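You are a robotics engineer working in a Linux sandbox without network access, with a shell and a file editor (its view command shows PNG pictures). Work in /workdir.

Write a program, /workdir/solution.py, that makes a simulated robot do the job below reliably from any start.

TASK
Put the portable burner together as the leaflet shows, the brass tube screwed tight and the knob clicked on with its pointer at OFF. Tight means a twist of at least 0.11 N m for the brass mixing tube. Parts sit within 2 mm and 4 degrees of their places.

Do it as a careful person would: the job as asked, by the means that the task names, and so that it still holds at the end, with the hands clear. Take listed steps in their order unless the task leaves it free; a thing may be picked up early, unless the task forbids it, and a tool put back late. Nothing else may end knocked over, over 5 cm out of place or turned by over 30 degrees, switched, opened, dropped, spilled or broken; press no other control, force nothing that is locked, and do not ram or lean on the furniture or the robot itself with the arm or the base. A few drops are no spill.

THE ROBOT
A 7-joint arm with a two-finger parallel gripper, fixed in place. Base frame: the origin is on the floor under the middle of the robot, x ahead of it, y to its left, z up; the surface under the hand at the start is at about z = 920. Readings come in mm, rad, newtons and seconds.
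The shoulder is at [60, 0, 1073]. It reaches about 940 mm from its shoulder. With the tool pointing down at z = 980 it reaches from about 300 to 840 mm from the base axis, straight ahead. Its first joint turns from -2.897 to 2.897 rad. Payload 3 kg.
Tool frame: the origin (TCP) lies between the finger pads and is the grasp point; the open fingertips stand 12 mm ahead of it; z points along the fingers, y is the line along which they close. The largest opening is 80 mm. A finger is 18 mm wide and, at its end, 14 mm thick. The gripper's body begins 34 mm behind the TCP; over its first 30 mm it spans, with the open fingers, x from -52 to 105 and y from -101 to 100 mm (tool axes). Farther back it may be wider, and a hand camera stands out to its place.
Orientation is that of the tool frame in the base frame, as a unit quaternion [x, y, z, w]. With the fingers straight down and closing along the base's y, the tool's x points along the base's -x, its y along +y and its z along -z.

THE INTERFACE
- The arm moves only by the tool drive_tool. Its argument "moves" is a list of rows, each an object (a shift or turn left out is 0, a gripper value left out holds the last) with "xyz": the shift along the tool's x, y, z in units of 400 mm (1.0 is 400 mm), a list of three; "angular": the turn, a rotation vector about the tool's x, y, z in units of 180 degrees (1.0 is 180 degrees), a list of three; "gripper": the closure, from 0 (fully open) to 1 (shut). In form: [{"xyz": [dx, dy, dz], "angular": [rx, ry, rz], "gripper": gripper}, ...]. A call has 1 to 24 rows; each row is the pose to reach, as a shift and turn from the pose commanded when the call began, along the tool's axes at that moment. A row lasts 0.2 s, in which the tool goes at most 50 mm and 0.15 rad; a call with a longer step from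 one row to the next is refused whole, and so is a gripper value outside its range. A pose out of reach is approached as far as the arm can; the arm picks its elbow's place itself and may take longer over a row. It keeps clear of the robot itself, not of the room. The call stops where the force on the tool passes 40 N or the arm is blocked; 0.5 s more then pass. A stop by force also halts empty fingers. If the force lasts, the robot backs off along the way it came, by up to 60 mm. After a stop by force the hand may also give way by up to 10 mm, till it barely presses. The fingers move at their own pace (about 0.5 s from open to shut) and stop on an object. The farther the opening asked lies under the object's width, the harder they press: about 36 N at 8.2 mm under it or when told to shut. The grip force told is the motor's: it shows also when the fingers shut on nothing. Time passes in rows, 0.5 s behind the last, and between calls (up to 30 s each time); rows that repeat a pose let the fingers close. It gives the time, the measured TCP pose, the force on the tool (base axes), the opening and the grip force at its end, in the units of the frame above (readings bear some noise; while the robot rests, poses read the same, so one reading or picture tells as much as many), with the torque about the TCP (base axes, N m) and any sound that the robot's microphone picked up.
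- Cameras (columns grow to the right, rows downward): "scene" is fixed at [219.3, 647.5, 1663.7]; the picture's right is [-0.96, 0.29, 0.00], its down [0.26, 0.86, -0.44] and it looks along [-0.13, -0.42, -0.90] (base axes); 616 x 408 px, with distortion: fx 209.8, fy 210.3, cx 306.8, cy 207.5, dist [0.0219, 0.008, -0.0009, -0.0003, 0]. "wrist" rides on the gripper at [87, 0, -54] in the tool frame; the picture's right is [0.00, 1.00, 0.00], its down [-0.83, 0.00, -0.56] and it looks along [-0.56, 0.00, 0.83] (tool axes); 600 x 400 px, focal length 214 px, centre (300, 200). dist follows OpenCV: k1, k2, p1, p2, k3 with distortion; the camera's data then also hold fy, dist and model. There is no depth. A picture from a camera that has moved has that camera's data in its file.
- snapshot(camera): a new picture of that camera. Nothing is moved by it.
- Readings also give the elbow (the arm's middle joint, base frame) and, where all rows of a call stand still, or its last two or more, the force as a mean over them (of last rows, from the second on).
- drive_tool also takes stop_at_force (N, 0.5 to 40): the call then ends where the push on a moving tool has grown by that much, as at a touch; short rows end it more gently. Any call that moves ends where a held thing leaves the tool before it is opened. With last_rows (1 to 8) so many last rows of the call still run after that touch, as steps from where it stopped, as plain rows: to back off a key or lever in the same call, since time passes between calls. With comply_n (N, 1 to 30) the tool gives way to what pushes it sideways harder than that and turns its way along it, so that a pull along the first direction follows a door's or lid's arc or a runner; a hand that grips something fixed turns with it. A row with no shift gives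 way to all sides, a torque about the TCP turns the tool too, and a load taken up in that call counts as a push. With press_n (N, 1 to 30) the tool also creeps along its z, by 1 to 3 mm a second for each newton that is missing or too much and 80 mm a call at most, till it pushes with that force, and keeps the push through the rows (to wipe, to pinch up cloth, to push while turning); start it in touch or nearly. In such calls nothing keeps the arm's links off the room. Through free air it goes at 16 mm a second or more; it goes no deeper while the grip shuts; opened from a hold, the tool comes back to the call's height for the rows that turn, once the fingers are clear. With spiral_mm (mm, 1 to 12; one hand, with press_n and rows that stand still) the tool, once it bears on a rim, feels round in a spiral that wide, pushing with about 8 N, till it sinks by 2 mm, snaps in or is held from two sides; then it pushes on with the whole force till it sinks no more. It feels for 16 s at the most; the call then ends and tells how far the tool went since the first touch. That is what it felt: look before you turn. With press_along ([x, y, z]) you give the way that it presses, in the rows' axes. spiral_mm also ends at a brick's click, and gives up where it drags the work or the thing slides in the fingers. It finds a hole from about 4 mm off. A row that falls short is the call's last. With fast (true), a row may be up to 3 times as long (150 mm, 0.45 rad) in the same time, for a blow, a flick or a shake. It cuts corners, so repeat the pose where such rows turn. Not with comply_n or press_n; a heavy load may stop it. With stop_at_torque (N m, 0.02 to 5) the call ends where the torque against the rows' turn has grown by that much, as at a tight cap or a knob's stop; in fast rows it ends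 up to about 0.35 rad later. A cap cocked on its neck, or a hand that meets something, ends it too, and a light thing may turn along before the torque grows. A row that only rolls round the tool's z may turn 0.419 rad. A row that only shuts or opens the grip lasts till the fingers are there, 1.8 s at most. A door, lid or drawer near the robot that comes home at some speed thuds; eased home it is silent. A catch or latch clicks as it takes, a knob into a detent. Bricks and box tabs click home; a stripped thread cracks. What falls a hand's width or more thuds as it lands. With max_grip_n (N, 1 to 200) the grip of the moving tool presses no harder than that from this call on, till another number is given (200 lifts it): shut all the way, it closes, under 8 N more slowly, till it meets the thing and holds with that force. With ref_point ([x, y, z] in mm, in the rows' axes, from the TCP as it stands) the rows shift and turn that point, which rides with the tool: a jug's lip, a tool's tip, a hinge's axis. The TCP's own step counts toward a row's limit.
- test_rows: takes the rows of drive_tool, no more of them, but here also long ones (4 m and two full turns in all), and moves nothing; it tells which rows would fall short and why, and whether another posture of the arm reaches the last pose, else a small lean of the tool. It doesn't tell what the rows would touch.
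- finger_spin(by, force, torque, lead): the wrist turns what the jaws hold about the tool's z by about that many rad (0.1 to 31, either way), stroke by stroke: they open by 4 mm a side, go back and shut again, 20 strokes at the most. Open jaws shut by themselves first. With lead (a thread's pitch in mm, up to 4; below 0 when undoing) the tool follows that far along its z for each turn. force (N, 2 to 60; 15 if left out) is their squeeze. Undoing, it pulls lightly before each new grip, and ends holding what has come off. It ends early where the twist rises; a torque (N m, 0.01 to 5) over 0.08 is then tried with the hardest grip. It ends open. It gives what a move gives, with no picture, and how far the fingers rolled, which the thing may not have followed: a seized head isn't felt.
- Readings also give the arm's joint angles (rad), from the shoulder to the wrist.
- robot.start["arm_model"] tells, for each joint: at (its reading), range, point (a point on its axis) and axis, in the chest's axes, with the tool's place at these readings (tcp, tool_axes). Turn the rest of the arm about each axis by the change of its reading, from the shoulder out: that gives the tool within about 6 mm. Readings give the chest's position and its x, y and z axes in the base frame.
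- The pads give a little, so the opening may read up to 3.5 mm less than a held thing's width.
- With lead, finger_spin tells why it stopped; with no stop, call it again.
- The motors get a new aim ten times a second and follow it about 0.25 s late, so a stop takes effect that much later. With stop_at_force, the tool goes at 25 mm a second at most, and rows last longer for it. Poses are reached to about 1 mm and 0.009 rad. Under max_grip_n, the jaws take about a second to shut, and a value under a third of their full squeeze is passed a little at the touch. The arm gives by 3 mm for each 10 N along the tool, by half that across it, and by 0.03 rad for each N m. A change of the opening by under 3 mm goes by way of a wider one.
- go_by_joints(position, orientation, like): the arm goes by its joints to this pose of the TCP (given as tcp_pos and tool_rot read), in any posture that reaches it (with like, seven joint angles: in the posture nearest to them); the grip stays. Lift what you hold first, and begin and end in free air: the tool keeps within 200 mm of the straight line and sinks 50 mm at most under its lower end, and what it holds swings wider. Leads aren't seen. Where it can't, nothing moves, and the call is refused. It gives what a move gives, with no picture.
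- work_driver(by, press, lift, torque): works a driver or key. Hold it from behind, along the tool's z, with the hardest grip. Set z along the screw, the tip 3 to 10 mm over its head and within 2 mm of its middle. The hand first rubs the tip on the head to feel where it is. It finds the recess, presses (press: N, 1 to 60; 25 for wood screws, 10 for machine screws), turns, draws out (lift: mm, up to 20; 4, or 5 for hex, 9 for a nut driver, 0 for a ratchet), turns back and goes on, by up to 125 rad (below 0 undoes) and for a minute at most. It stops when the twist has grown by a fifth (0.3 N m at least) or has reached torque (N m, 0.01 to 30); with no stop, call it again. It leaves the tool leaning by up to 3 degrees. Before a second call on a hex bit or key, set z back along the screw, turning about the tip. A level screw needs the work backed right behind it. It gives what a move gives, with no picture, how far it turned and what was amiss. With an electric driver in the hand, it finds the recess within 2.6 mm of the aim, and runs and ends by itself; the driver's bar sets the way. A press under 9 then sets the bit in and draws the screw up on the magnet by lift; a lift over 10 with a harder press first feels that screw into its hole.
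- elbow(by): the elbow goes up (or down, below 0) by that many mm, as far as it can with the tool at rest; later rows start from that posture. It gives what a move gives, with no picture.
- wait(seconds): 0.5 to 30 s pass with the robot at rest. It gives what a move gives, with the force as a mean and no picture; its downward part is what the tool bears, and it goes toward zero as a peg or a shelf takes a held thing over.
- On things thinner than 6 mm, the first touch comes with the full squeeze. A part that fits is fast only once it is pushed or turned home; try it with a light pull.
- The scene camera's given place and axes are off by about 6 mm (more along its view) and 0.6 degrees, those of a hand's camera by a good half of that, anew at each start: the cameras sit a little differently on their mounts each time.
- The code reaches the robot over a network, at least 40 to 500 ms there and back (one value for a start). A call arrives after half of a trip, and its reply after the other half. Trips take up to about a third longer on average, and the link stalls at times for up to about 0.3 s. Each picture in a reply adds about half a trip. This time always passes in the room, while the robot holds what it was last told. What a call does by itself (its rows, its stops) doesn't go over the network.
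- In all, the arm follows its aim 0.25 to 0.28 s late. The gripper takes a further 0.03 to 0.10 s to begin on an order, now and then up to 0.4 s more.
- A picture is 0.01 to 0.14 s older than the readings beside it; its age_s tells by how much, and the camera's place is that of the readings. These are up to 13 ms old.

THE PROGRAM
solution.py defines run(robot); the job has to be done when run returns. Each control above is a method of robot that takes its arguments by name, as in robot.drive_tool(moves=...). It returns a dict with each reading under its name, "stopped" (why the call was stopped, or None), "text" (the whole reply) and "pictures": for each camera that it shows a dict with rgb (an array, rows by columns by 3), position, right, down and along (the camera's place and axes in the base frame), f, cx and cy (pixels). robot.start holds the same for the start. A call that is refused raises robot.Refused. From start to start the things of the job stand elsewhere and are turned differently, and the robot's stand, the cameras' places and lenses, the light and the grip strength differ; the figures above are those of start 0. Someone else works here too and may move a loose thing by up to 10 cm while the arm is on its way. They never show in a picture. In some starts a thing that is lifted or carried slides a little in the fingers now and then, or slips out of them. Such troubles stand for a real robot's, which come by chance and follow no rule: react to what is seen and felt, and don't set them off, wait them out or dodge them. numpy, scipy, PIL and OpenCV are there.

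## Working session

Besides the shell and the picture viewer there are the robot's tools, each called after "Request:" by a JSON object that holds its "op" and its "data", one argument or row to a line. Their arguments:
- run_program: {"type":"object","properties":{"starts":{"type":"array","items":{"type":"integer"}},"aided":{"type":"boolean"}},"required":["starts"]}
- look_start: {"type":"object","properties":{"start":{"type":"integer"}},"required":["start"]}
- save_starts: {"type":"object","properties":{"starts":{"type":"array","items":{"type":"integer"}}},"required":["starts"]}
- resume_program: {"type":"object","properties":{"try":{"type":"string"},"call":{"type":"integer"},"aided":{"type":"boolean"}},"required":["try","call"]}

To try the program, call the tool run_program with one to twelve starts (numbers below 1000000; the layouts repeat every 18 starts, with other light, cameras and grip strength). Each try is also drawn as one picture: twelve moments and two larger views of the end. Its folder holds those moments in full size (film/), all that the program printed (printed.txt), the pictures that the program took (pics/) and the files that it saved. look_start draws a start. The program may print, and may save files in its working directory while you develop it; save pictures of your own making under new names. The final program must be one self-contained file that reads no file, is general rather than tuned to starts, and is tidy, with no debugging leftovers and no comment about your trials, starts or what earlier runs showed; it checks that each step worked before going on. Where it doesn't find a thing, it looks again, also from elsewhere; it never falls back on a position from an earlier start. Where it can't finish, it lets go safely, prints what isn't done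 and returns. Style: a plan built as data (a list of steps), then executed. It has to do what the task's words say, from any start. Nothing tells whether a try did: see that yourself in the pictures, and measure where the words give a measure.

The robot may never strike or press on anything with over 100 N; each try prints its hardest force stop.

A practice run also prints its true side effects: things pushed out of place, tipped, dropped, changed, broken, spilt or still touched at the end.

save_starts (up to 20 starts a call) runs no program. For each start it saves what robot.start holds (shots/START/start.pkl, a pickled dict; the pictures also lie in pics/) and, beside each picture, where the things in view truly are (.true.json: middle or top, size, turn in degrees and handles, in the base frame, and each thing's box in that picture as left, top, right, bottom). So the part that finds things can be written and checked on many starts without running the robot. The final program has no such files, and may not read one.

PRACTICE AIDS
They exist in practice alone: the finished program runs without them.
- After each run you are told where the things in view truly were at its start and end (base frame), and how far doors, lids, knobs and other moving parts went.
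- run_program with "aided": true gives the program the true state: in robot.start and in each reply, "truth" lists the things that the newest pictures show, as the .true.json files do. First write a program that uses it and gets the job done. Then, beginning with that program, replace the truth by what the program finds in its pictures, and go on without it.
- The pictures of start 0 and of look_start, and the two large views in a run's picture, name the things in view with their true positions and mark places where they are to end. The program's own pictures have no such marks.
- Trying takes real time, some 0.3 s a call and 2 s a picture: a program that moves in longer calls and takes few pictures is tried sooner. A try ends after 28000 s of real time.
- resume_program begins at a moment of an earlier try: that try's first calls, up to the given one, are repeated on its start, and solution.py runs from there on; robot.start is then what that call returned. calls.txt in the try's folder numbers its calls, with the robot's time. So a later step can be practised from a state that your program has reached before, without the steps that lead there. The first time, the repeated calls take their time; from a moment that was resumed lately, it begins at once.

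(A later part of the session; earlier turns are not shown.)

```bash
cd /workdir && cat src/05_paint.py src/3*.py src/45_steps.py
```

```text
# ---------------------------------------------------------------- paints

COUNTER, IRON, BRASS, BORE, STEEL, RIM, SHADE, WOOD, WHITE, RED, BLUE, HIDDEN = range(12)

GREY, YELLOWNESS, REDNESS = (0.33, 0.34, 0.33), (0.25, 0.15, -1.0), (0.6, -0.6, -0.4)

# A paint's least and greatest lightness and warmth, as logarithms of the ratio to the counter around it.
TINTS = {COUNTER: (-0.7, 0.5, -0.2, 0.25), IRON: (-9, 0.1, -9, -0.06), BRASS: (-9, 9, 0.3, 9),
         RIM: (0.1, 9, -9, 0), SHADE: (-9, 9, -9, -0.03), WHITE: (0.1, 9, -9, 0)}


def contrast_table():
    """For two paints: the mix of red, green and blue that is higher on the first than on the second."""
    table = np.zeros((HIDDEN + 1, HIDDEN + 1, 3))
    pairs = [(p, IRON, GREY) for p in (STEEL, RIM, WHITE)]
    pairs += [(BRASS, p, YELLOWNESS) for p in (COUNTER, STEEL, RIM, SHADE, BLUE, WHITE)]
    pairs += [(BRASS, p, (0.8, 0.3, -0.5)) for p in (IRON, BORE)]
    pairs += [(COUNTER, IRON, (1.2, 0.3, -0.8)), (WOOD, IRON, (0.7, 0.3, 0)), (WOOD, COUNTER, (0.8, 0.2, -1.0)),
              (RIM, SHADE, GREY), (RIM, COUNTER, (-0.3, 0.2, 0.8)), (RED, STEEL, REDNESS),
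              (WHITE, COUNTER, GREY), (WHITE, BLUE, (0.7, 0.3, 0)), (BLUE, COUNTER, (-0.8, 0, 0.7)),
              (BLUE, IRON, (-0.3, 0.2, 0.8))]
    for high, low, mix in pairs:
        table[high, low], table[low, high] = mix, np.negative(mix)
    return table


CONTRAST = contrast_table()


# ---------------------------------------------------------------- moving the arm

REACH = 706


def tool_down(xyz, yaw):
    return flat(*xyz, yaw) @ POINT_DOWN


def tool_yaw(T):
    """The way the hand faces, seen from above: from its camera towards its fingers."""
    return yaw_of(T @ POINT_DOWN)


def bearing(T):
    return np.degrees(np.arctan2(T[1, 3] - SHOULDER[1], T[0, 3] - SHOULDER[0]))


def wrist_turn(T):
    """The hand's yaw against the line from the shoulder; the last joint allows -119 to 209."""
    return wrap(tool_yaw(T) - bearing(T) - 45) + 45


def stretch(T):
    """How far the wrist's middle joint is from the shoulder; the arm allows a little more than REACH."""
    along, across = apply(inv(T), SHOULDER)[2] + 210, np.hypot(*apply(inv(T), SHOULDER)[:2])
    return np.hypot(along, across - 88)


def at_height(T, z):
    """The pose straight above T, leaning outward as far as the arm needs to get there."""
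    for lean in range(0, 40, 2):
        raised = pose(turn=lean * heading(bearing(T) - 90)) @ T
        raised[:3, 3] = *T[:2, 3], z
        if stretch(raised) < REACH - 10:
            break
    return raised


def line(start, goal, pace):
    """Poses along a straight line, gentle at both ends, turning the way the wrist allows."""
    spin = wrist_turn(goal) - wrist_turn(start) + wrap(bearing(goal) - bearing(start))
    lean = turn_of(flat(0, 0, 0, -spin) @ goal @ inv(start))
    way = goal[:3, 3] - start[:3, 3]
    need = max(np.linalg.norm(way) / pace, (abs(spin) + np.linalg.norm(lean)) / 8.3)
    count = 1
    while (steps := np.minimum(np.minimum(np.arange(count), np.arange(count)[::-1]) + 1, 3) / 3).sum() < need:
        count += 1
    poses = []
    for share in np.cumsum(steps) / steps.sum():
        T = flat(0, 0, 0, share * spin) @ pose(turn=share * lean) @ start
        T[:3, 3] = start[:3, 3] + share * way
        poses.append(T)
    return poses


class Arm:
    """The robot, driven by poses in the base frame."""

    def __init__(self, robot):
        self.robot = robot
        self.mount = np.eye(4)    # the camera's true pose against the given one
        self.offsets = []         # the camera's given places on the tool, against the usual one
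        self.note(robot.start)
        self.aim = self.pose

    def note(self, reply):
        self.reply, self.gap = reply, reply["finger_gap"]
        self.pose = pose(reply["tcp_pos"])
        self.pose[:3, :3] = Rotation.from_quat(reply["tool_rot"]).as_matrix()
        return reply

    def ask(self, control, **arguments):
        try:
            return self.note(getattr(self.robot, control)(**arguments))
        except self.robot.Refused as refusal:
            raise Setback(refusal) from None

    def drive(self, poses, gap=None, **options):
        """Runs through the poses in one call; tells whether it was stopped."""
        rows = []
        for T in poses:
            step = inv(self.aim) @ T
            rows.append({"xyz": (step[:3, 3] / 400).tolist(), "angular": (turn_of(step) / 180).tolist()})
            if gap is not None:
                rows[-1]["gripper"] = float(np.clip(1 - gap / 80, 0, 1))
        reply = self.ask("drive_tool", moves=rows, **options)
        off = inv(poses[-1]) @ self.pose
        lost = reply["stopped"] or "press_n" in options or np.linalg.norm(off[:3, 3]) > 2.5
        trust = 0.7 if np.linalg.norm(step[:3, 3]) > 60 else 0.35
        self.aim = self.pose if lost else poses[-1] @ pose(trust * off[:3, 3], trust * turn_of(off))
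        return bool(reply["stopped"])

    def move(self, goal, pace=42, gap=None, **options):
        """Goes straight to the goal at up to pace mm a row; tells whether it was stopped."""
        poses = line(self.aim, goal, pace) + [goal]
        while poses:
            if self.drive(poses[:24], gap, **options):
                return True
            poses = line(self.aim, goal, pace) + [goal] if len(poses) > 24 else []
        return False

    def lift(self, by, pace=42, **options):
        return self.move(shifted(self.aim, (0, 0, by)), pace, **options)

    def settle(self, goal):
        """Makes up for what the arm still lacks of a pose that it has nearly reached."""
        for _ in range(2):
            way, turn = (goal - self.aim)[:3, 3], turn_of(goal @ inv(self.aim))
            if np.linalg.norm(way * (1, 1, 0.4)) > 0.25 or np.linalg.norm(turn) > 0.3:
                self.move(goal, 10)

    def open_to(self, gap):
        self.drive([self.aim], gap)

    def call(self, control, **arguments):
        """Uses one of the robot's own controls."""
        reply = self.ask(control, **arguments)
        self.aim = self.pose
        return reply

    def look(self):
        """Takes a picture; its camera's place tells the tool's pose more finely than the readings do."""
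        picture = self.robot.snapshot(camera="wrist")["pictures"]["wrist"]
        self.offsets.append((inv(self.pose) @ given_pose(picture) - CAMERA_ON_TOOL)[:3, 3])
        off = np.mean(self.offsets, 0)
        self.pose = given_pose(picture) @ inv(shifted(CAMERA_ON_TOOL, off * (abs(off) > 0.8)))
        return View(picture, self.mount, self.pose, self.gap)


# ---------------------------------------------------------------- choosing grasps and routes

HOVER = 40    # over a part, for the last look before gripping it
OVER = 24     # over a seat, for the last look before setting a part down


@dataclass
class Grasp:
    cost: float = np.inf
    thing: Thing = None
    hold: Hold = None
    grip: np.ndarray = None    # the tool in the part's frame
    turn: np.ndarray = None    # of the part's frame as it is picked up
    seat: Thing = None         # the part as it will be set down

    def tool(self, height=0):
        """The tool's pose at the part, or over it on a way along the pads."""
        T = self.thing.pose @ self.turn @ self.grip
        return shifted(T, height * unit((0, 0, 1) - T[2, 1] * T[:3, 1]))


def strain(relief, tool):
    """How awkward a pose of the tool is: for the wrist, the arm's reach and the room around the hand."""
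    lean = 180 - tilt_of(tool)
    if lean > 55 or not -100 < wrist_turn(tool) < 190 or stretch(shifted(tool, (0, 0, OVER))) > REACH:
        return np.inf
    body = apply(tool, HAND_POINTS)
    room = min(relief.room(body).min(), body[:, 2].min() - TABLE_Z)
    awkward = ((wrist_turn(tool) - 40) / 120) ** 2 + max(0, stretch(shifted(tool, (0, 0, HOVER))) - 675) / 8
    return 50 / room + awkward + lean ** 2 / 200 if room >= 2 else np.inf


def choose_grasp(scene, thing, seats):
    """The easiest way to take a thing from where it is to one of the seats."""
    relief, unbuilt = Relief(scene.bodies(thing)), Relief(scene.bodies(thing, *scene.riders(scene.case)))

    def cost_at(place, grip, fingers):
        """In a seat, the fingers needn't keep away from the parts that are fitted around it."""
        tool = place.pose @ grip
        points = apply(tool, fingers)
        rooms = [each.room(points).min() for each in (unbuilt, unbuilt if place.on is scene.case else relief)]
        if not rooms[0] or points[:, 2].min() < TABLE_Z + 1:
            return np.inf
        return strain(relief, tool) + sum(15 / max(room, 0.5) for room in rooms)

    best = Grasp()
    turns = [flat(0, 0, 0, turn) for turn in thing.kind.turns]
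    ends = [Thing(thing.kind, seat.place @ turn, seat.on) for seat in seats for turn in turns]
    for hold in thing.kind.holds:
        opened, parted = finger_points(hold.opening), finger_points(hold.width + hold.release)
        for grip in hold.grips:
            picking = [cost_at(thing, turn @ grip, opened) for turn in turns]
            if min(picking) < best.cost - 4:
                placing = [cost_at(end, grip, parted) for end in ends]
                cost = min(picking) + min(placing, default=np.inf)
                if cost < best.cost:
                    best = Grasp(cost, thing, hold, grip, turns[np.argmin(picking)], ends[np.argmin(placing)])
    return best


def choose_route(relief, points, start, goal, hub):
    """The corners of a way up, across and down that keeps the points, in the tool's frame, clear of everything."""
    def inward(T):
        way = (hub[:3, 3] - T[:3, 3]) * (1, 1, 0)
        return shifted(T, unit(way) * min(130, np.linalg.norm(way)))

    best, route = np.inf, None
    for z in range(1040, 1260, 25):
        first, last = at_height(start, max(z, start[2, 3])), at_height(goal, max(z, goal[2, 3]))
        for middle in ([], [inward(first)], [inward(last)], [inward(first), inward(last)]):
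            corners = [first] + middle + [last]
            poses = [T for a, b in zip(corners, corners[1:]) for T in line(a, b, 30)]
            rooms = np.array([relief.room(apply(T, points)).min() for T in poses])
            cost = ((20 - rooms) ** 2).sum() / 20 + 3 * len(middle) + z / 50
            if rooms.min() > 0 and cost < best and all(-110 < wrist_turn(T) < 200 for T in middle):
                best, route = cost, corners + [goal]
    return route and [b for a, b in zip([start] + route, route) if not np.allclose(a, b, atol=0.01)]


# ---------------------------------------------------------------- the plan

@dataclass(eq=False)
class Step:
    part: Part
    seat: np.ndarray          # in the case's frame
    finish: str = "let_go"    # the method of Job that takes over once the part is set down
    proud: float = 0          # how far over its seat the part rests till it is made fast
    covered: bool = True      # whether later parts come to lie over it


PLAN = [
    Step(TUBE, flat(0, 0, 4), "screw_tight", proud=4),
    Step(DRIP_RING, flat(0, 0, 0), "centre"),
    Step(LARGE_CROWN, flat(0, 0, 4)),
    Step(CAP_RING, flat(0, 0, 22), "centre"),
    Step(SMALL_CROWN, flat(0, 0, 20)),
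    Step(SMALL_CAP, flat(0, 0, 42), covered=False),
    *(Step(WOK_FINGER, flat(0, 0, 0, angle) @ pose((102, 0, 0)), covered=False) for angle in SLOT_ANGLES),
    Step(KNOB, flat(0, -118, 2, 90), "click_on", proud=12, covered=False),
]

# Where the hand looks from: x and y in the case's frame, the height, and the yaw against the case's y.
OUTLOOKS = {"left": (-400, -110, 1230, 0), "middle": (0, -110, 1230, 0),
            "right": (210, -110, 1230, 0), "side": (130, 30, 1200, -60)}
CLOSE_LOOKS = [(0, 0, 1090, yaw) for yaw in (-55, 55, 165)]

# What is looked for first in which pictures: within which x and y of the case's frame, how finely, at which yaws.
LEFT, RIGHT = ("left",), ("right", "side")
SEARCHES = [
    (WALL, RIGHT, (330, 620), (0, 0), 4, range(-16, 17, 2)),
    (LEAFLET, RIGHT, (40, 340), (100, 420), 8, range(-32, 33, 4)),
    (REST, RIGHT, (130, 440), (-180, 300), 8, range(-90, 90, 8)),
    (HOB, LEFT, (-440, -440), (-20, 320), 4, range(-16, 17, 2)),
    *((part, LEFT, (-780, -130), (-280, 160), 3, (0,)) for part in (DRIP_RING, LARGE_CROWN, CAP_RING)),
    *((part, RIGHT, (-60, 500), (-280, 340), 3, (0,)) for part in (SMALL_CROWN, TUBE, KNOB, SMALL_CAP)),
]

# The places that are gone through for a thing that isn't near where it should be, in the case's frame.
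SWEEP = [(0, -20), (240, -100), (440, -100), (280, 170), (-240, -60), (-460, -60), (-680, -60)]
SIDES = (0, 70, -70)    # the hand's yaws for looking at a place
```

```bash
cd /workdir && cat src/50_job.py
```

```text
# ---------------------------------------------------------------- doing the job

ATTEMPTS = 8
NEAR = 17     # over a seat, where a part is still clear of it
SLIDES = [pose((x, 0, z), (0, turn, 0)) for x in (0, -4, 4) for z in (0, 4) for turn in (0, -10, 10)]


class Job:
    def __init__(self, robot):
        self.arm, self.scene = Arm(robot), Scene()
        self.case = self.scene.case
        self.done = {}        # the thing that each finished step has fitted
        self.vacated = []     # the places on the counter that parts were taken from
        self.hold = self.source = None    # how the held part is held, and where it came from

    # ------------------------------------------------------------ getting about

    @property
    def held(self):
        return next(iter(self.scene.riders(self.arm)), None)

    def outlook(self, x, y, z, yaw):
        return tool_down(apply(self.case.pose, (x, y, z - CASE_Z)), yaw_of(self.case.pose) + 90 + yaw)

    @property
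    def hub(self):
        return self.outlook(*OUTLOOKS["middle"])

    def go(self, goal, *pace, **options):
        if self.arm.move(goal, *pace, **options):
            raise Setback(self.arm.reply["stopped"].split(";")[0])

    def travel(self, goal, gap=None):
        """Goes up, across and down to the goal, clear of everything; the fingers open to gap on the way across."""
        arm, held = self.arm, self.held
        points = [HAND_POINTS, finger_points(arm.gap), finger_points(gap or arm.gap)]
        if held:
            points.append(apply(held.place, rim_points(held.kind.shape, 8)))
        route = choose_route(Relief(self.scene.bodies(held)), np.concatenate(points), arm.pose, goal, self.hub)
        if route is None:
            raise Setback("there is no free way")
        for corner in route:
            self.go(corner, gap=gap if apart(corner, arm.pose) > 3 or corner is route[-1] else None)
        if abs(arm.reply["joint angles"][2]) > 0.7 and goal[2, 3] > 1080:
            arm.call("elbow", by=150)

    # ------------------------------------------------------------ finding things

    def sight_case(self):
        """Finds the case by its four slots, and its front by the red mark."""
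        arm, start = self.arm, self.arm.pose
        for turn in (0, 45, -45, 90, 0):
            view = arm.look()
            goal = tool_down(start[:3, 3] + (0, 0, 80), tool_yaw(start) + turn)
            if self.scene.search(self.case, [view], flat(*start[:3, 3]), (-250, 450), (-480, 480), 8, range(0, 90, 6), 0.35):
                T = turn_to_mark([view], self.case.pose)
                if T is not None:
                    return self.case.put(T)
                goal = tool_down((*self.case.pose[:2, 3] - (110, 0), start[2, 3]), turn)
            self.go(goal)
        raise Stuck("the case is not in sight")

    def calibrate(self):
        """Fits the case and the camera's seat on the hand to pictures from all round."""
        views = []
        for outlook in (OUTLOOKS["middle"], *CLOSE_LOOKS):
            self.go(self.outlook(*outlook))
            views.append(self.arm.look())
        found = fit(views, CASE.shape, self.case.pose, [6, 6, 0, 0, 0, 3], (), (10, 8, 6, 4, 3, 2, 2, 2),
                    mount_slack=[3, 3, 5, 0.5, 0.5, 0.5])
        if found.share < 0.7:
            raise Setback("the case doesn't fit its pictures")
        self.case.put(found.pose)
        self.arm.mount = self.arm.mount @ found.mount

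    def survey(self):
        """Finds the case, then the parts and what stands around them."""
        self.sight_case()
        self.calibrate()
        for nearer in (0, 40):
            views = {}
            for kind, names, *where in SEARCHES:
                thing = self.scene.of(kind)[0]
                for name in names:
                    if name not in views and not thing.known:
                        self.go(self.outlook(*np.add(OUTLOOKS[name], (0, 0, -nearer, nearer / 2))))
                        views[name] = self.arm.look()
                if not thing.known:
                    self.scene.search(thing, [views[name] for name in names], self.case.pose, *where)

    def look_at(self, place, side):
        relief, inward = Relief(self.scene.bodies(self.held)), unit((self.hub - place)[:3, 3] * (1, 1, 0))
        spots = [flat(*place[:2, 3], 1150) @ pose(by * inward) for by in range(40, 700, 40)]
        tools = [tool_down(spot[:3, 3], bearing(spot) + side) for spot in spots]
        self.travel(min(tools, key=lambda T: strain(relief, T) + apart(T, place) / 60))
        return self.arm.look()

    def find(self, thing, places):
        """Looks for a thing around these places, from one side after another; tells whether it was found."""
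        small, views = isinstance(thing.kind, Part), [[] for _ in places]
        step, yaws = (3, (0,)) if small else (8, range(-90, 90, 6) if thing.place is None else range(-42, 43, 6))
        for side in SIDES:
            for place, taken in zip(places, views):
                taken.append(self.look_at(place, side))
                frame = flat(*place[:3, 3], 0 if thing.place is None else yaw_of(thing.pose))
                if thing.kind is not WOK_FINGER and self.scene.search(thing, taken, frame, (-150, 150), (-150, 150), step, yaws):
                    return True
        fits = [self.scene.search_fallen(thing, taken, place) for place, taken in zip(places, views) if small]
        found = max(fits, key=lambda found: found.evidence, default=None)
        if found and found.evidence > 30:
            thing.put(found.pose)
        return thing.known

    def locate(self, thing):
        """Makes sure that a thing's place is known, if need be by going through the whole counter."""
        if thing.on:
            self.locate(thing.on)
        sweep = [self.case.pose @ pose((x, y, 0)) for x, y in SWEEP]
        if not (thing.known or self.find(thing, thing.leads) or self.find(thing, sweep)):
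            raise Stuck(f"the {thing.kind.name} is not to be seen")

    def doubts(self, view, place):
        """The loose things near a place that don't show in a view where they were."""
        loose = [thing for thing in self.scene.things if thing.known and thing.on is None
                 and thing.kind not in (WALL, HOB, LEAFLET) and apart(thing.pose, place) < 220]
        judged = [(thing, self.scene.judge(thing, [view], thing.pose)) for thing in loose]
        return [thing for thing, found in judged
                if found.count > 2 * FEW and (found.share < 0.4 or apart(found.pose, thing.pose) > 6)]

    # ------------------------------------------------------------ picking up

    def easiest(self, things, seats):
        for thing in things:
            self.locate(thing)
        return min((choose_grasp(self.scene, thing, seats) for thing in things), key=lambda grasp: grasp.cost)

    def approach(self, things, seats):
        """Goes over the easiest of the things to take to one of the seats; gives the grasp and a picture."""
        checked = []
        while True:
            grasp = self.easiest(things, seats)
            if grasp.thing is None:
                raise Setback("there is no room for the hand")
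            self.travel(at_height(grasp.tool(HOVER), 1110), grasp.hold.opening)
            view = self.arm.look()
            doubtful = [thing for thing in self.doubts(view, grasp.tool()) if thing not in checked]
            if not doubtful:
                return grasp, view
            for thing in doubtful:
                thing.lose()
                self.find(thing, thing.leads)
            checked += doubtful

    def pick_up(self, things, seats):
        """Takes the easiest of the things; gives the seat that it is to go to."""
        arm, scene = self.arm, self.scene
        grasp, above = self.approach(things, seats)
        thing, hold = grasp.thing, grasp.hold
        self.go(grasp.tool(HOVER))
        views = [above, arm.look()]
        found = scene.judge(thing, views if thing.kind is WOK_FINGER else views[1:], thing.pose)
        if found.share < 0.3 and thing.on is not self.case:
            carried_off = thing.on and scene.judge(thing.on, views[1:], thing.on.pose).share < 0.4
            (thing.on if carried_off else thing).lose()
            raise Setback("it is not where it was")
        if found.share >= 0.3:
            thing.put(found.pose, thing.on)
        self.go(grasp.tool(HOVER - 20), 12)
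        if arm.move(grasp.tool(), 6, stop_at_force=6) and (arm.pose - grasp.tool())[2, 3] > 2:
            thing.lose()
            raise Setback("the fingers met something")
        arm.settle(grasp.tool())
        arm.open_to(0)
        if not hold.suits(arm.gap):
            arm.open_to(hold.opening)
            thing.lose()
            raise Setback("the fingers didn't close on it")
        self.hold, self.source = hold, thing.pose
        if thing.pose[2, 3] == TABLE_Z:
            self.vacated.append(thing.pose)
        off = inv(arm.pose) @ grasp.tool()
        thing.place, thing.on = pose(off[:3, 3] * (1, 0, 1), turn_of(off) * (0, 1, 0)) @ inv(grasp.grip), arm
        self.draw_up()
        return grasp.seat

    def draw_up(self):
        """Lifts the held part off what it rests on; leaves it there if it is caught."""
        where = Thing(self.held.kind, self.held.pose)
        if self.arm.lift(20, 10, stop_at_force=12):
            self.check_hold()
            self.let_go(where)
            raise Setback("it is caught")

    def check_hold(self, view=None):
        """Makes sure that the part is still in the fingers, and follows it if it is seen to have slid."""
        held = self.held
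        if not self.hold.suits(self.arm.gap):
            raise Setback("it has slipped from the fingers")
        if not self.hold.shows:
            return
        view, others = view or self.arm.look(), self.scene.bodies(held)
        for slides in (SLIDES[:1], SLIDES):
            starts = [view.tool @ slide @ held.place for slide in slides]
            found = best_fit([view], held.kind.shape, starts, [3, 0.5, 3, 1, 5, 1], others, frame=view.tool)
            if found.share > 0.55 and found.count > 2 * FEW:
                way, sight = (found.pose - held.pose)[:3, 3], unit(found.pose[:3, 3] - view.eye)
                turn = turn_of(found.pose @ inv(held.pose))
                if np.linalg.norm(way - 0.7 * sight * (way @ sight)) > 0.7 or np.linalg.norm(turn) > 2:
                    held.put(found.pose, self.arm)
                return

    # ------------------------------------------------------------ setting down

    def tool_for(self, seat, height=0):
        """The tool's pose that has the held part at a height over a seat."""
        return shifted(seat.pose @ inv(self.held.place), (0, 0, height))

    def miss(self, seat):
        """How far the held part's foot is from a seat, along the base's axes."""
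        return (self.held.pose - seat.pose)[:3, 3]

    def press(self, rows, force, **options):
        down = self.arm.aim[:3, :3].T @ (0, 0, -1)
        self.arm.drive([self.arm.aim] * rows, press_n=force, press_along=down.tolist(), **options)

    def bring_over(self, seat):
        """Carries the held part over a seat, and measures both."""
        for _ in range(3):
            self.travel(self.tool_for(seat, OVER + 10))
            view = self.arm.look()
            self.check_hold(view)
            if seat.on is None:
                return
            found = self.scene.judge(self.case, [view], self.case.pose)
            if found.share > SURE:
                return self.case.put(found.pose)
            self.case.lose()
            self.locate(self.case)
        raise Setback("the case doesn't show clearly")

    def set_down(self, seat, proud):
        """Lowers the held part into its seat by feel: with a touch, then a push, then feeling around."""
        arm = self.arm
        for _ in range(2):
            self.bring_over(seat)
            if not arm.move(self.tool_for(seat, NEAR), 6, stop_at_force=4):
                arm.settle(self.tool_for(seat, NEAR))
                arm.lift(-NEAR - 5, 2, stop_at_force=4)
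                for rows, options in ((0, {}), (8, {}), (3, {"spiral_mm": 3})):
                    if rows:
                        self.press(rows, 7, **options)
                    self.check_hold()
                    if self.miss(seat)[2] < proud + 1.8:
                        return
            self.draw_up()
        raise Setback("it doesn't go into its place")

    def open_seats(self, thing, stances):
        """Ways to set a part down at the most open of the places that have come free."""
        relief, rim = Relief(self.scene.bodies(thing)), rim_points(thing.kind.shape, 8)
        around = np.concatenate([radius * heading(ALL_ROUND) for radius in (40, 80, 120)])
        spots = sorted(self.vacated or [self.source], key=lambda T: -relief.room(apply(T, around)).mean())[:2]
        poses = [flat(*T[:2, 3], TABLE_Z, yaw) @ stance for T in spots for yaw in range(0, 360, 30) for stance in stances]
        return [Thing(thing.kind, T) for T in poses if relief.room(apply(T, rim)).min() > 0]

    def put_aside(self, seat):
        self.bring_over(seat)
        if not self.arm.move(self.tool_for(seat, NEAR), 6, stop_at_force=4):
            self.arm.lift(-NEAR - 8, 2, stop_at_force=3)
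        self.check_hold()
        self.let_go(seat)
        self.withdraw()

    # ------------------------------------------------------------ finishing a step

    def let_go(self, seat):
        held = self.held
        self.arm.open_to(self.arm.gap + self.hold.release)
        held.place, held.on = seat.place, seat.on

    def withdraw(self):
        self.go(shifted(self.arm.aim, (0, 0, OVER + 10)), 10)

    def centre(self, seat):
        """Shifts the held part to the middle of the play that it has in its seat."""
        for _ in range(3):
            off = self.miss(seat) * (1, 1, 0)
            if np.linalg.norm(off) < 0.7:
                break
            self.arm.move(shifted(self.arm.aim, (0, 0, 2.5) - 0.8 * off), 2, stop_at_force=5)
            self.arm.lift(-5, 1.5, stop_at_force=3)
            self.arm.look()
        self.let_go(seat)

    def screw_tight(self, seat):
        """Stands the hand upright over the tube and spins it down the three turns of its thread."""
        arm, tube = self.arm, self.held
        self.let_go(seat)
        upright = tool_down(apply(seat.pose, (0, 0, 28)), bearing(seat.pose) + 45)
        self.go(upright, 10)
        arm.settle(upright)
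        rolled = 0
        for _ in range(3):
            reply = arm.call("finger_spin", by=22, force=20, torque=0.16, lead=1.0)
            rolled += reply["fingers rolled"]
            if "rose to the torque" in reply["text"]:
                break
        else:
            raise Setback("it doesn't get tight")
        if rolled < 14:
            arm.call("finger_spin", by=-rolled - 2, force=20, lead=-1.0)
            arm.open_to(TUBE.holds[0].opening)
            tube.put(shifted(seat.pose, (0, 0, 4)), self.case)
            raise Setback("it jams on its thread")

    def click_on(self, seat):
        """Presses the knob home and tries it with a light pull."""
        arm = self.arm
        for force, options in ((11, {}), (8, {"spiral_mm": 3}), (16, {})):
            self.press(3 if options else 10, force, **options)
            self.check_hold()
            low = self.miss(seat)[2] < 5
            arm.lift(force * 0.3 + 1, 1)
            if arm.lift(6, 1, stop_at_force=3) and low:
                return self.let_go(seat)
            arm.lift(-12, 2, stop_at_force=4)
        self.draw_up()
        raise Setback("it doesn't click on")

    def check_seats(self, steps, views):
        """Looks at fitted parts from more and more sides; a step whose part is seen to sit wrong is undone."""
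        sides, fits = list(SIDES), {}
        while steps and sides:
            if fits or not views:
                views.append(self.look_at(self.case.pose, sides.pop(0)))
            found = self.scene.judge(self.case, views, self.case.pose)
            if found.share > SURE:
                self.case.put(found.pose)
            fits = {step: self.scene.inspect(self.done[step], views) for step in steps}
            steps = [step for step, (found, right) in fits.items()
                     if not (right and found.share > 0.45 and found.count > 3 * FEW)]
        for step in steps:
            found, right = fits[step]
            if found.count > 2 * FEW and found.share < 0.25:
                self.done.pop(step).lose()
            elif found.count > 2 * FEW and found.share > 0.6 and not right:
                self.done.pop(step).put(found.pose, self.case)
        if any(step not in self.done for step in steps):
            raise Setback("a part doesn't sit right")

    # ------------------------------------------------------------ the steps

    def turn_round(self, thing, seat):
        """Sets a part down in the open, upright if that can be done, while it can't well go to its seat as it lies."""
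        for _ in range(2):
            cost = self.easiest([thing], [seat]).cost
            if cost < (17 if thing.kind is KNOB or tilt_of(thing.pose) > 35 else np.inf):
                return
            seats = self.open_seats(thing, thing.kind.stances[:1])
            if self.easiest([thing], seats).thing is None:
                seats = self.open_seats(thing, thing.kind.stances[1:3])
            self.put_aside(self.pick_up([thing], seats))

    def fit_part(self, step):
        things = [thing for thing in self.scene.of(step.part) if thing not in self.done.values()]
        seat = Thing(step.part, step.seat, self.case)
        loose = [thing for thing in things if thing.on is not self.scene.rest][:1]
        if loose:
            self.turn_round(loose[0], seat)
        seat = self.pick_up(loose or things, [seat])
        thing = self.held
        self.set_down(seat, step.proud)
        getattr(self, step.finish)(seat)
        self.withdraw()
        self.done[step] = thing
        self.check_seats([step], [] if step.part is WOK_FINGER else [self.arm.look()])

    def free_hand(self):
        """Puts down what is held, or notes along which way it was lost."""
        held = self.held
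        if held and self.hold.suits(self.arm.gap):
            relief = Relief(self.scene.bodies(held))
            seats = self.open_seats(held, held.kind.stances[:3]) or [Thing(held.kind, self.source)]
            self.put_aside(min(seats, key=lambda seat: strain(relief, self.tool_for(seat))))
        elif held:
            count = int(apart(held.pose, self.source) / 220 + 1.5)
            held.lose([flat(*at) for at in np.linspace(held.pose[:3, 3], self.source[:3, 3], 2 * count + 1)[1::2]])

    def persist(self, action, *arguments):
        """Carries an action out, beginning anew after each setback."""
        for _ in range(ATTEMPTS):
            try:
                self.free_hand()
                return action(*arguments)
            except Setback as setback:
                print(f"Trying again: {setback}.")
        raise Stuck("too many attempts have failed")

    @property
    def todo(self):
        return [step for step in PLAN if step not in self.done]

    def advance(self):
        """Does the first step that is open; after the last, looks the whole burner over."""
        if self.todo:
            self.fit_part(self.todo[0])
        if not self.todo:
            self.check_seats([step for step in PLAN if not step.covered], [])

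    def leave(self):
        """Takes the hand clear, empty."""
        try:
            self.free_hand()
        except (Setback, Stuck):
            if self.held:
                self.arm.lift(TABLE_Z - self.arm.pose[2, 3], 5, stop_at_force=4)
                self.arm.open_to(self.arm.gap + self.hold.release)
        self.arm.move(at_height(self.arm.aim, max(self.arm.aim[2, 3], 1150)), stop_at_force=15)


def run(robot):
    job = Job(robot)
    try:
        job.persist(job.survey)
        while job.todo:
            job.persist(job.advance)
        print("The burner is put together.")
    except Stuck as reason:
        print(f"Stopped: {reason}. Not fitted: " + ", ".join(step.part.name for step in job.todo) + ".")
    job.leave()
```

```bash
cd /workdir && cat dev/log.py dev/lib.py dev/t_plan.py dev/t_find.py dev/mk.sh dev/l.sh
```

```text
# ---- development layer
import pickle as _pk, time as _time, traceback as _tb, sys as _sys
np.set_printoptions(suppress=True, linewidth=250, precision=1)
_F = open('log.txt', 'w', buffering=1)
_S = {'n': 0, 'job': None, 'truth': None}
_SKIP = ('clock', 'tcp_pos', 'tool_rot', 'wrist_force', 'moment', 'finger_gap', 'grip_force', 'joint', 'elbow', 'chest', 'mean force')
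def _log(*a): print(*a, file=_F)
def _who():
    f = _sys._getframe(2); out = []
    while f and len(out) < 3:
        if f.f_code.co_name not in ('go', 'move', 'drive', 'w', '<listcomp>', '<genexpr>', 'lift', 'call') and not f.f_code.co_name.startswith('_'): out.append(f.f_code.co_name)
        f = f.f_back
    return '<'.join(out[:2])
def _d(T): return f"{T[:3,3]} r{turn_of(T)}"
def _true(t):
    T = flat(*t['centre'][:2], t['foot_top_z'][0], t['yaw']); n = t['name']
    if 'case' in n: T = T @ pose((0, 20, 58))
    if 'wok' in n and t['tilt'] < 20: T = T @ pose((22.3, 0, 0))
    if 'knob' in n: T = T @ flat(0, 0, 0, 90)
    return T
def _near(thing, T):
    c = [t for t in _S['truth'] or [] if t['name'] == thing.kind.name or 'case' in t['name'] and thing.kind is CASE]
    if not c: return ''
    t = min(c, key=lambda t: apart(_true(t), T))
    return f" TRUE-me {(_true(t) - T)[:3,3]} yaw {wrap(yaw_of(_true(t)) - yaw_of(T)):.0f} tilt {t['tilt']}"
class _Robot:
    def __init__(s, r): s.r = r; s.start = r.start; s.Refused = r.Refused
    def __getattr__(s, name):
        def w(**k):
            rep = getattr(s.r, name)(**k); _S['n'] += 1
            if name == 'snapshot':
                _S['truth'] = rep.get('truth'); j = _S['job']; pic = dict(rep['pictures'][k['camera']]); pic['rgb'] = cv2.imencode('.png', np.asarray(pic['rgb']))[1]
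                th = j.scene.things
                _pk.dump({'pic': pic, 'mount': j.arm.mount, 'gap': j.arm.gap, 'off': np.mean(j.arm.offsets + [np.zeros(3)], 0), 'keys': list(rep), 'truth': rep.get('truth'),
                          'things': [(t.place, th.index(t.on) if isinstance(t.on, Thing) else None if t.on is None else 'arm') for t in th]}, open(f"snap_{_S['n']:03d}_{_who().replace('<', '-')}.pkl", 'wb'))
                _log(f"{_S['n']:3d} look {_who()}")
                seen = _S.setdefault('seen', {})
                for i, t in enumerate(rep.get('truth') or []):
                    if 'wok' in t['name'] and t['tilt'] < 5: continue
                    old = seen.get(t['name']); seen[t['name']] = t
                    if old and not (j.held and j.held.kind.name == t['name']) and (np.linalg.norm(np.subtract(old['centre'], t['centre'])) > 4 or abs(old['tilt'] - t['tilt']) > 4): _log('    MOVED', t['name'], old['centre'], '->', t['centre'], 'yaw', old['yaw'], t['yaw'], 'tilt', t['tilt'])
            else:
                _pk.dump((name, k, {a: b for a, b in rep.items() if a not in ('pictures', 'truth')}), _D)
                o = {a: b for a, b in k.items() if a not in ('moves', 'press_along')}
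                _log(f"{_S['n']:3d} {rep['clock']:6.1f} {name[:6]} {_who()} n{len(k.get('moves', []))} {o or ''} p={np.array(rep['tcp_pos'])} F={np.array(rep['wrist_force'])} gap={rep['finger_gap']} q3={rep['joint angles'][2]:.1f}", ' | '.join(l[:110] for l in rep['text'].split('\n') if not l.startswith(_SKIP)))
            return rep
        return w
def _wrap(cls, name, after):
    old = getattr(cls, name)
    def w(s, *a, **k):
        r = old(s, *a, **k); after(s, r, *a, **k); return r
    setattr(cls, name, w)
_wrap(Scene, 'judge', lambda s, r, thing, views, T, *a: _log(f"    judge {thing.kind.name} {r[0][:2,3]} moved {apart(r[0], T):.1f} sure {r[1] if r[1] is None else round(r[1], 2)}{_near(thing, r[0])}") if 'search' not in _who() else None)
_wrap(Scene, 'search', lambda s, r, thing, *a, **k: _log(f"    search {thing.kind.name} {r}" + (f" {thing.pose[:2,3]}{_near(thing, thing.pose)}" if r else '')))
def _bf(*a):
    r = _bf0(*a); _S['fit'] = r; _S['starts'] = len(a[2]); return r
_bf0, best_fit = best_fit, _bf
def _hold(s, r, *a):
    view, f = a[-1], _S['fit']
    tr = [(inv(view.tool) @ _true(t))[:3,3] for t in _S['truth'] or [] if t['name'] == s.held.kind.name and apart(_true(t), view.tool) < 90]
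    _log(f"    hold {s.held.place[:3,3]} lean {(s.held.place[:2,2]*57.3)} fit {f.share:.2f}/{f.count}/{_S['starts']} true {min(tr, key=np.linalg.norm) if tr else ''}{_near(s.held, s.held.pose)}")
_wrap(Job, 'check_hold', _hold)
_D = open('drives.pkl', 'wb', buffering=0)
_wrap(Job, 'miss', lambda s, r, seat: _log(f"    miss {r} turn {turn_of(s.held.pose @ inv(seat.pose))}"))
_wrap(Job, 'approach', lambda s, r, *a: _log(f"    grasp cost {r[0].cost:.1f} lean {180 - tilt_of(r[0].tool):.0f} wrist {wrist_turn(r[0].tool):.0f}"))
_wrap(Job, '__init__', lambda s, r, *a: _S.update(job=s))
_wrap(Setback, '__init__', lambda s, r, *a: _log('SETBACK', a))
def _cs(s, r, thing, views):
    f = fit(views, thing.kind.shape, thing.pose, [2, 2, 0.5, 1, 1, 0 if len(thing.kind.turns) > 1 else 3], s.scene.bodies(thing))
    _log(f"    SEATED {thing.kind.name} {_d(inv(thing.pose) @ f.pose)} share {f.share:.2f}/{f.count}{_near(thing, thing.pose)} cpu {_time.process_time():.0f}")
_wrap(Job, 'check_seat', _cs)
_co = Job.carry_out
def _carry(s, step): _log('=====', step.part.name); return _co(s, step)
Job.carry_out = _carry
_run = run
def run(robot):
    try: _run(_Robot(robot))
    except Exception: _log(_tb.format_exc()); print(_tb.format_exc()[-600:])
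import glob,pickle,sys
for f in sorted(glob.glob('/workdir/src/*.py')): exec(compile(open(f).read(),f,'exec'))
from PIL import Image
from scipy.optimize import least_squares
LOG=[]
def trace(*a): LOG.append(a)
np.set_printoptions(suppress=True,linewidth=200,precision=2)
def load(f): return pickle.load(open(f,'rb'))
def overlay(view,items,scale=4,pad=25,others=(),box=None,gamma=1.3):
    """items: (shape,T)"""
    os_=[]
    for k,(shape,T) in enumerate(items):
        o=Outline(view,shape,T,list(others)+[b for j,b in enumerate(items) if j!=k])
        if len(o.points): o.search(T,2); os_.append((o,view.pixels(apply(T,o.points)),o.misses(T)))
    if box is None:
        if os_:
            P=np.concatenate([p for o,p,m in os_]); box=np.r_[np.maximum(P.min(0)-pad,0),P.max(0)+pad].astype(int)
        else: box=(0,0,600,400)
    im=view.rgb[box[1]:box[3],box[0]:box[2]]; im=(255*(im/255)**(1/gamma)).astype('u1')
    if scale>20: scale=scale/max(im.shape[:2])
    im=cv2.resize(im,None,fx=scale,fy=scale,interpolation=cv2.INTER_CUBIC)
    for o,p,m in os_:
        for q,w,e in zip(p,o.weight,m):
            c=(0,255,0) if w>.15 and abs(e)<.9 else (255,0,0)
            cv2.circle(im,tuple(((q-box[:2]+.5)*scale-.5).round().astype(int).tolist()),1,c,-1)
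    return im
def save(ims,out='/workdir/v/a.png',cols=2):
    h=max(i.shape[0] for i in ims); w=max(i.shape[1] for i in ims)
    W=np.zeros((h*((len(ims)+cols-1)//cols),w*cols,3),'u1')
    for k,i in enumerate(ims): W[(k//cols)*h:(k//cols)*h+i.shape[0],(k%cols)*w:(k%cols)*w+i.shape[1]]=i
    Image.fromarray(W).save(out)
def snaps(run): return {'_'.join(f.split('/')[-1].split('_')[2:])[:-4]:load(f) for f in sorted(glob.glob(f'/workdir/runs/{run}*/snap*.pkl'))}
def dimfit(views,make,d0,T,slack,others=(),mount_slack=np.zeros(6),dslack=1.0,iters=4):
    """fit dims too (dev only). make(d)->shape with the same topology"""
    d=np.array(d0,float); slack=np.r_[slack,mount_slack]; free=slack>0; x=np.zeros(free.sum()); dslack=np.broadcast_to(dslack,len(d))
    def unpack(x):
        full=np.zeros(12); full[free]=x*slack[free]; return T@pose(full[:3],full[3:6]),pose(full[6:9],full[9:])
    for it in range(iters):
        reach=(5,3,2,2,2,2,2)[it]
        body,mount=unpack(x); os_=[]; D=[]
        for v in views:
            old=v.camera; v.camera=old@mount
            o=Outline(v,make(d),body,others); 
            if len(o.points):
                o.search(body,reach)
                # derivative of points wrt dims by nearest edge points
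                def pts(dd):
                    P=[]
                    for s in make(dd): P.append(apply(s.at,s.edges(apply(inv(body@s.at),v.eye),2.0)[0]))
                    return np.concatenate(P)
                from scipy.spatial import cKDTree
                G=[]
                for k in range(len(d)):
                    e=np.eye(len(d))[k]*1e-4; P=pts(d+e); dist,i=cKDTree(P).query(o.points); g=(P[i]-o.points)/1e-4; g[dist>1e-3]=0; G.append(g)
                os_.append(o); D.append(np.array(G))
            v.camera=old
        P0=[o.points.copy() for o in os_]
        def res(y):
            body,mount=unpack(y[:len(x)]); out=[]
            for o,G,P in zip(os_,D,P0):
                o.points=P+np.einsum('k,kij->ij',y[len(x):],G); out.append(o.misses(body,o.view.camera@mount)*np.sqrt(o.weight))
            return np.concatenate(out+[y[:len(x)]*.5,(d+y[len(x):]-d0)/dslack*.5])
        r=least_squares(res,np.r_[x,0*d],loss='cauchy',f_scale=reach/5)
        x=r.x[:len(x)]; d=d+r.x[len(x):]
    body,mount=unpack(x)
    print('dims',d,'pos',body[:3,3],'yaw %.2f tilt %.2f'%(yaw_of(body),tilt_of(body)),'mount',mount[:3,3],turn_of(mount),'med',np.median(abs(r.fun)).round(3),len(r.fun))
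    return d,body,mount
def lsn(run): return sorted(glob.glob(f'/workdir/runs/{run}*/snap*.pkl'))
def vw(f):
    d=load(f); return mkview(d) if d['pic']['rgb'].shape[1]==600 else View(d['pic'])
TC1 = flat(457.56, 33.4, 978, -91.63)
def desc(T): return f"{T[:3,3]} yaw={yaw_of(T):.1f} zax={T[:2,2]*57.3}"
import json,time
def layout(s):
    """merged truth of layout s%18"""
    th=[]
    L=[json.load(open(f'/workdir/shots/{s%18}/pics/000_{c}.true.json'))['things'] for c in ('scene','wrist')]+[load(f)['truth'] for f in glob.glob(f'/workdir/runs/01[34]_start{18+s%18}/snap*')]
    for l in L:
        for t in l:
            if not any(t['name']==u['name'] and np.linalg.norm(np.subtract(t['centre'],u['centre']))<5 for u in th): th.append(t)
    out={}
    for t in th:
        T=flat(*t['centre'][:2],t['foot_top_z'][0],t['yaw']); n=t['name']
        if 'case' in n: T=T@pose((0,20,58))
        if 'wok' in n: T=T@pose((22.3,0,0)); out.setdefault('wok',[]).append(T); continue
        if 'knob' in n: T=T@flat(0,0,0,90)
        out[n]=T
    return out
def survey(s): return {f.split('_')[-1][:-4]:vw(f) for f in sorted(glob.glob(f'/workdir/runs/01[34]_start{s}/snap*'))}
def csurvey(s):
    V=survey(s); C,M=load('/workdir/dev/cal.pkl')[s]
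    for v in V.values(): v.camera=v.given@M
    return V,C
NAMES={'brass mixing tube':TUBE,'drip ring':DRIP_RING,'large burner crown':LARGE_CROWN,'cap ring':CAP_RING,'small burner crown':SMALL_CROWN,'small burner cap':SMALL_CAP,'gas knob':KNOB}
def ld(f):
    d=load(f); d['pic']['rgb']=cv2.imdecode(d['pic']['rgb'],1); d['view']=mkview(d) if d['pic']['rgb'].shape[1]==600 else None
    S=Scene(); arm=type('A',(),{})(); arm.pose=d['view'].tool if d['view'] else None
    for t,(p,on) in zip(S.things,d['things']): t.place=p; t.on=None if on is None else arm if on=='arm' else S.things[on]
    d['scene']=S; d['arm']=arm; return d
def sn(run,n): return ld(glob.glob(f'/workdir/runs/{run}*/snap_{n:03d}_*')[0])

def mkview(d):
    off=d.get('off',np.zeros(3)); return View(d['pic'],d['mount'],given_pose(d['pic'])@inv(shifted(CAMERA_ON_TOOL,off*(abs(off)>0.8))),d['gap'])
def true_pose(t):
    T = flat(*t['centre'][:2], t['foot_top_z'][0], t['yaw']); n = t['name']
    if 'case' in n: T = T @ pose((0, 20, 58))
    if 'wok' in n and t['tilt'] < 20: T = T @ pose((22.3, 0, 0))
    if 'knob' in n: T = T @ flat(0, 0, 0, 90)
    return T
def held_of(d): return next((t for t in d['scene'].things if t.on is d['arm']),None)
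def truth_of(d,t,T=None):
    c=[u for u in d['truth'] or [] if u['name']==t.kind.name]
    return min(c,key=lambda u:np.linalg.norm((true_pose(u)-(t.pose if T is None else T))[:3,3])) if c else None
exec(open('/workdir/dev/lib.py').read())
def scene(s):
    S=Scene(); L=layout(s)
    for t,(n,p) in zip(S.things,load(f'/workdir/dev/scene{s}.pkl')): t.place=p
    S.rest.place=L['finger rest']
    return S
def job(s):
    S=scene(s); out=[]; done=[]
    for st in PLAN:
        kind=st.part; seat=Thing(kind,st.seat,S.case)
        g=min([choose_grasp(S,t,[seat]) for t in S.of(kind) if t not in done],key=lambda g:g.cost)
        if g.thing is None:
            t=[t for t in S.of(kind) if t not in done][0]
            out.append("NONE"); done.append(t); t.put(seat.pose,S.case); continue
        t=g.thing; P=g.seat.pose@g.grip; r=Relief(S.bodies(t))
        out.append(f"{g.cost:2.0f}/{180-tilt_of(g.tool):.0f}/{r.room(apply(P,finger_points(kind.width+kind.release))).min()}")
        done.append(t); t.put(g.seat.pose,S.case)
    return f"{s%18:2d} "+' '.join(f'{o:8s}' for o in out)
if __name__=='__main__':
  from multiprocessing import Pool
  with Pool(2) as p:
    for r in p.imap(job,[int(a) for a in sys.argv[1:]] or range(18,36)): print(r,flush=True)
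exec(open('/workdir/dev/lib.py').read())
_j=Scene.judge; _p=peaks
def peaks(*a):
    r=_p(*a); LOG[:]=[[m,None,None] for m,T in r]; return r
def judge(s,*a):
    r=_j(s,*a); e=[l for l in LOG if l[2] is None][0]; e[1:]=r[1] or 0,r[0]; return r
Scene.judge=judge
def job(s):
    out=[]; V,C=csurvey(s); L=layout(s); S=Scene(); S.case.put(C)
    for kind,names,*where in SEARCHES:
        t=S.of(kind)[0]; ok=S.search(t,[V[n] for n in names],C,*where); tr=L.get(kind.name)
        good=[l for l in LOG if tr is None or apart(l[2],tr)<4]; bad=[l for l in LOG if tr is not None and apart(l[2],tr)>=8]
        g=max(good,key=lambda l:l[0]*l[1],default=[0,0]); b=max(bad,key=lambda l:l[0]*l[1],default=[0,0])
        out.append((kind.name,s,ok and (tr is None or apart(t.pose,tr)<4),g[0],g[1],b[0],b[1]))
    return out
from multiprocessing import Pool
with Pool(2) as p: R=sum(p.map(job,[int(a) for a in sys.argv[1:]] or range(18,36)),[])
for kind,*_ in SEARCHES:
    r=[x for x in R if x[0]==kind.name]; w=sorted(r,key=lambda x:x[3]*x[4]-x[5]*x[6])[:3]
    print(f"{kind.name:19s} miss {[x[1] for x in r if not x[2]]} min match {min(x[3] for x in r):.2f} sure {min(x[4] for x in r):.2f} worst",' '.join(f"{x[1]}:[{x[3]:.2f} {x[4]:.2f} v {x[5]:.2f} {x[6]:.2f}]" for x in w))
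#!/bin/bash
cd /workdir; cat src/*.py dev/log.py "$@" > solution.py; python3 -m pyflakes solution.py 2>/dev/null; python3 -c "import ast;ast.parse(open('solution.py').read())"
#!/bin/bash
# l.sh RUN FROM_REGEX N
grep -v "settle<\|travel<" /workdir/runs/$1/log.txt | sed 's/the force on the tool changed.*/force/; s/drive_ //; s/ q3=[-0-9.]*//; s/look look</look /; s/ TRUE-me/ T/; s/ tilt 0//; s/stop_at_force/saf/; s/the tool went since the first touch/went/' | tr -s ' ' | sed -n "/$2/,\$p" | head -${3:-40} | cut -c1-${4:-170}
```

View /workdir/start0/pics/000_wrist.png

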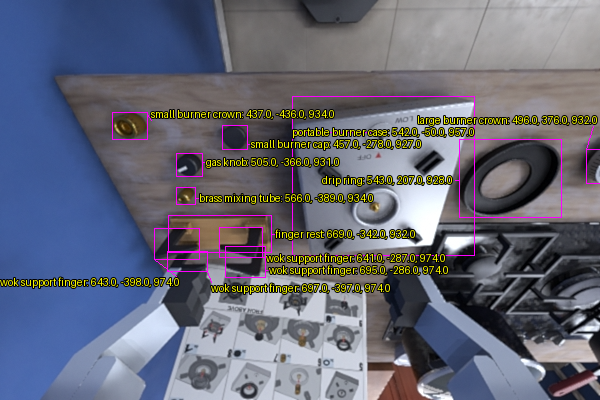

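```bash
cd /workdir && ls runs | tail -20; ls runs/018_start41 | head -20; ls runs/018_start41/* | wc -l; dev/l.sh 018_start41 ===== 60; python3 -c "import pyflakes" 
```

```text
016_start2
016_start6
017_start1
017_start10
017_start11
017_start2
017_start6
017_start8
018_start36
018_start39
018_start40
018_start41
018_start43
018_start44
018_start45
018_start48
018_start49
018_start50
018_start51
018_start53
calls.txt
drives.pkl
film
film.png
log.txt
pics
printed.txt
snap_001_look-sight_case.pkl
snap_003_look-survey.pkl
snap_005_look-survey.pkl
snap_007_look-survey.pkl
snap_009_look-survey.pkl
snap_011_look-survey.pkl
snap_013_look-survey.pkl
snap_015_look-survey.pkl
snap_017_look-approach.pkl
snap_019_look-pick_up.pkl
snap_027_look-bring_over.pkl
snap_030_look-set_down.pkl
snap_032_look-set_down.pkl
101
===== brass mixing tube
 17 look approach
 judge small burner crown [ 610.3 -344.7] moved 0.8 sure 0.91 T [-1.3 0.7 0. ] yaw 14
 judge brass mixing tube [ 483.4 -180.4] moved 0.4 sure 0.81 T [-0.4 0.4 0. ] yaw -45
 judge gas knob [ 663.3 -281.3] moved 1.3 sure 0.96 T [-1.3 0.3 0. ] yaw 2
 judge small burner cap [ 595. -208.3] moved 0.6 sure 0.98 T [0. 0.3 0. ] yaw -15
 grasp cost 22.4 lean 5 wrist 63
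 18 68.5 pick_up<fit_part n6 p=[ 482.3 -181.7 985. ] F=[ 0.1 0.4 -0.3] gap=37.7 
 19 look pick_up
 judge brass mixing tube [ 483.9 -180. ] moved 1.0 sure 0.76 T [-0.9 0. 0. ] yaw -45
 20 70.8 pick_up<fit_part n5 p=[ 482.8 -179.7 964.3] F=[0.8 0. 0.6] gap=37.7 
 21 73.0 pick_up<fit_part n7 {'saf': 6} p=[ 483.8 -180.6 944.3] F=[-0.2 0.3 0.7] gap=37.7 
 23 75.4 open_to<pick_up n1 p=[ 482.9 -180.2 944.4] F=[-0.2 0.7 0.3] gap=21.4 
 24 77.3 pick_up<fit_part n6 p=[ 482.4 -180.9 965. ] F=[ 0.6 0. -0.6] gap=21.4 
 27 look bring_over
 hold [ 0.7 0. 23.8] lean [-2.7 0.1] fit 0.83/36/1 true [ 1.9 -0.3 24.5] T [-0.7 -1.1 -0.8] yaw -174
 judge case [619.8 -0.2] moved 0.1 sure 0.95 T [1.2 0.2 0. ] yaw -0
 28 85.1 set_down<fit_part n6 {'saf': 4} p=[ 619.2 -0.8 1023.5] F=[ 0.2 0.2 -1. ] gap=21.3 
 29 87.5 set_down<fit_part n14 {'saf': 4} p=[ 619.5 -0. 1015.3] F=[ 0.5 0.7 -1.4] gap=21.3 stopped in row 8: force
 30 look set_down
 hold [ 0.7 0. 23.8] lean [-2.7 0.1] fit 0.92/38/1 true [ 1.4 0. 24.1] T [-0.5 -0.4 -0.3] yaw -174 tilt 1
 miss [-0.2 -0.3 9.3] turn [ 0.3 -0.1 0.1]
 31 90.3 press<set_down n8 {'press_n': 7} p=[ 619.5 -0.3 1010.6] F=[2.5 1.3 5.7] gap=21.3 
 32 look set_down
 hold [ 0.7 0. 23.8] lean [-2.7 0.1] fit 0.97/38/1 true [ 0.5 -0.2 24.4] T [ 0.3 -0. -0.6] yaw -173
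 miss [-0.1 0.3 4.6] turn [ 0.3 -0.2 0.1]
 33 92.4 open_to<let_go n1 p=[ 619.5 -0.3 1010.6] F=[ 0.7 0.2 -0.5] gap=31.3 
 34 94.1 screw_tight<fit_part n4 p=[ 619.1 -0. 1006.5] F=[ 0.4 -0.5 0.3] gap=31.3 
 37 156.7 finger screw_tight<fit_part n0 {'by': 22, 'force': 20, 'torque': 0.16, 'lead': 1.0} p=[ 619.9 -0.6 1006.8] F=[ 0.6 0. -0.5] gap=34.6 fingers rolled: 18.151 | st
 38 178.7 finger screw_tight<fit_part n0 {'by': 22, 'force': 20, 'torque': 0.16, 'lead': 1.0} p=[ 620.1 0. 1006.7] F=[0.3 0.6 0.2] gap=34.1 fingers rolled: 0.663 | stroke
 39 180.9 withdraw<fit_part n7 p=[ 620.1 0. 1040. ] F=[0.7 1.2 0.7] gap=34.1 
 40 look fit_part
 SEATED brass mixing tube [0.2 0.7 0.1] r[-0.2 -0.4 0. ] share 0.68/80 T [0.2 0.2 0. ] yaw -167 cpu 74
===== drip ring
 43 look approach
 judge drip ring [546.9 224.3] moved 0.7 sure 0.86 T [ 0.1 -0.3 0. ] yaw -8
 judge large burner crown [559.2 398.7] moved 0.7 sure 0.87 T [0.8 0.3 0. ] yaw 14
 grasp cost 14.6 lean 0 wrist 39
 44 192.8 pick_up<fit_part n7 p=[477.3 249. 978.3] F=[ 0. 0.1 -0.7] gap=16.0 
 45 look pick_up
 judge drip ring [547.7 224.7] moved 1.5 sure 0.68 T [-0.7 -0.7 0. ] yaw -8
 46 196.4 pick_up<fit_part n5 p=[478.6 249.6 958.3] F=[-0.7 -0.1 -0.3] gap=16.0 
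 47 198.6 pick_up<fit_part n7 {'saf': 6} p=[478.8 249.3 937.9] F=[ 0.5 -0.3 -0.5] gap=16.0 
 49 200.9 open_to<pick_up n1 p=[478.6 249.5 938. ] F=[-0.5 -0.1 -0.4] gap=1.3 
 50 202.9 pick_up<fit_part n6 p=[478.2 250.1 958.3] F=[-0.3 0.6 -1.4] gap=1.3 
 54 look bring_over
 hold [ 0.7 -73.3 18.3] lean [ 0.2 -0.8] fit 0.76/144/1 true [ 1. -73.2 21.4] T [-0.3 -0.2 -3.1] yaw -169 tilt 1
 judge case [619.9 -0.3] moved 0.1 sure 1.0 T [1.1 0.3 0. ] yaw -0
 55 212.7 set_down<fit_part n6 {'saf': 4} p=[ 556.6 37.1 1012.3] F=[-1.2 -0.3 -1.6] gap=1.3 
 56 215.8 set_down<fit_part n14 {'saf': 4} p=[556.8 37.3 996. ] F=[-0.1 -0.1 0.6] gap=1.3 stopped in row 12: force
 57 look set_down
 hold [ 0.7 -73.3 18.3] lean [ 0.2 -0.8] fit 0.77/95/1 true [ 0.5 -73.3 19.1] T [ 0.1 0.1 -0.9] yaw -169
 miss [-0. 0.2 0.9] turn [-0. 0. 0.1]
 miss [-0. 0.2 0.9] turn [-0. 0. 0.1]
 58 217.7 open_to<let_go n1 p=[556.8 37.4 995.9] F=[ 0.1 -0.6 -0.1] gap=8.9 
 59 219.8 withdraw<fit_part n7 p=[ 557. 37.3 1029.5] F=[-1. 0.7 0.3] gap=8.9 
 60 look fit_part
 SEATED drip ring [-0.1 -0.1 0.6] r[ 0. -0. 0.] share 0.78/138 T [0.1 0.3 0. ] yaw -169 cpu 82
===== large burner crown
 63 look approachTraceback (most recent call last):
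  File "<string>", line 1, in <module>
    import pyflakes
ModuleNotFoundError: No module named 'pyflakes'
```

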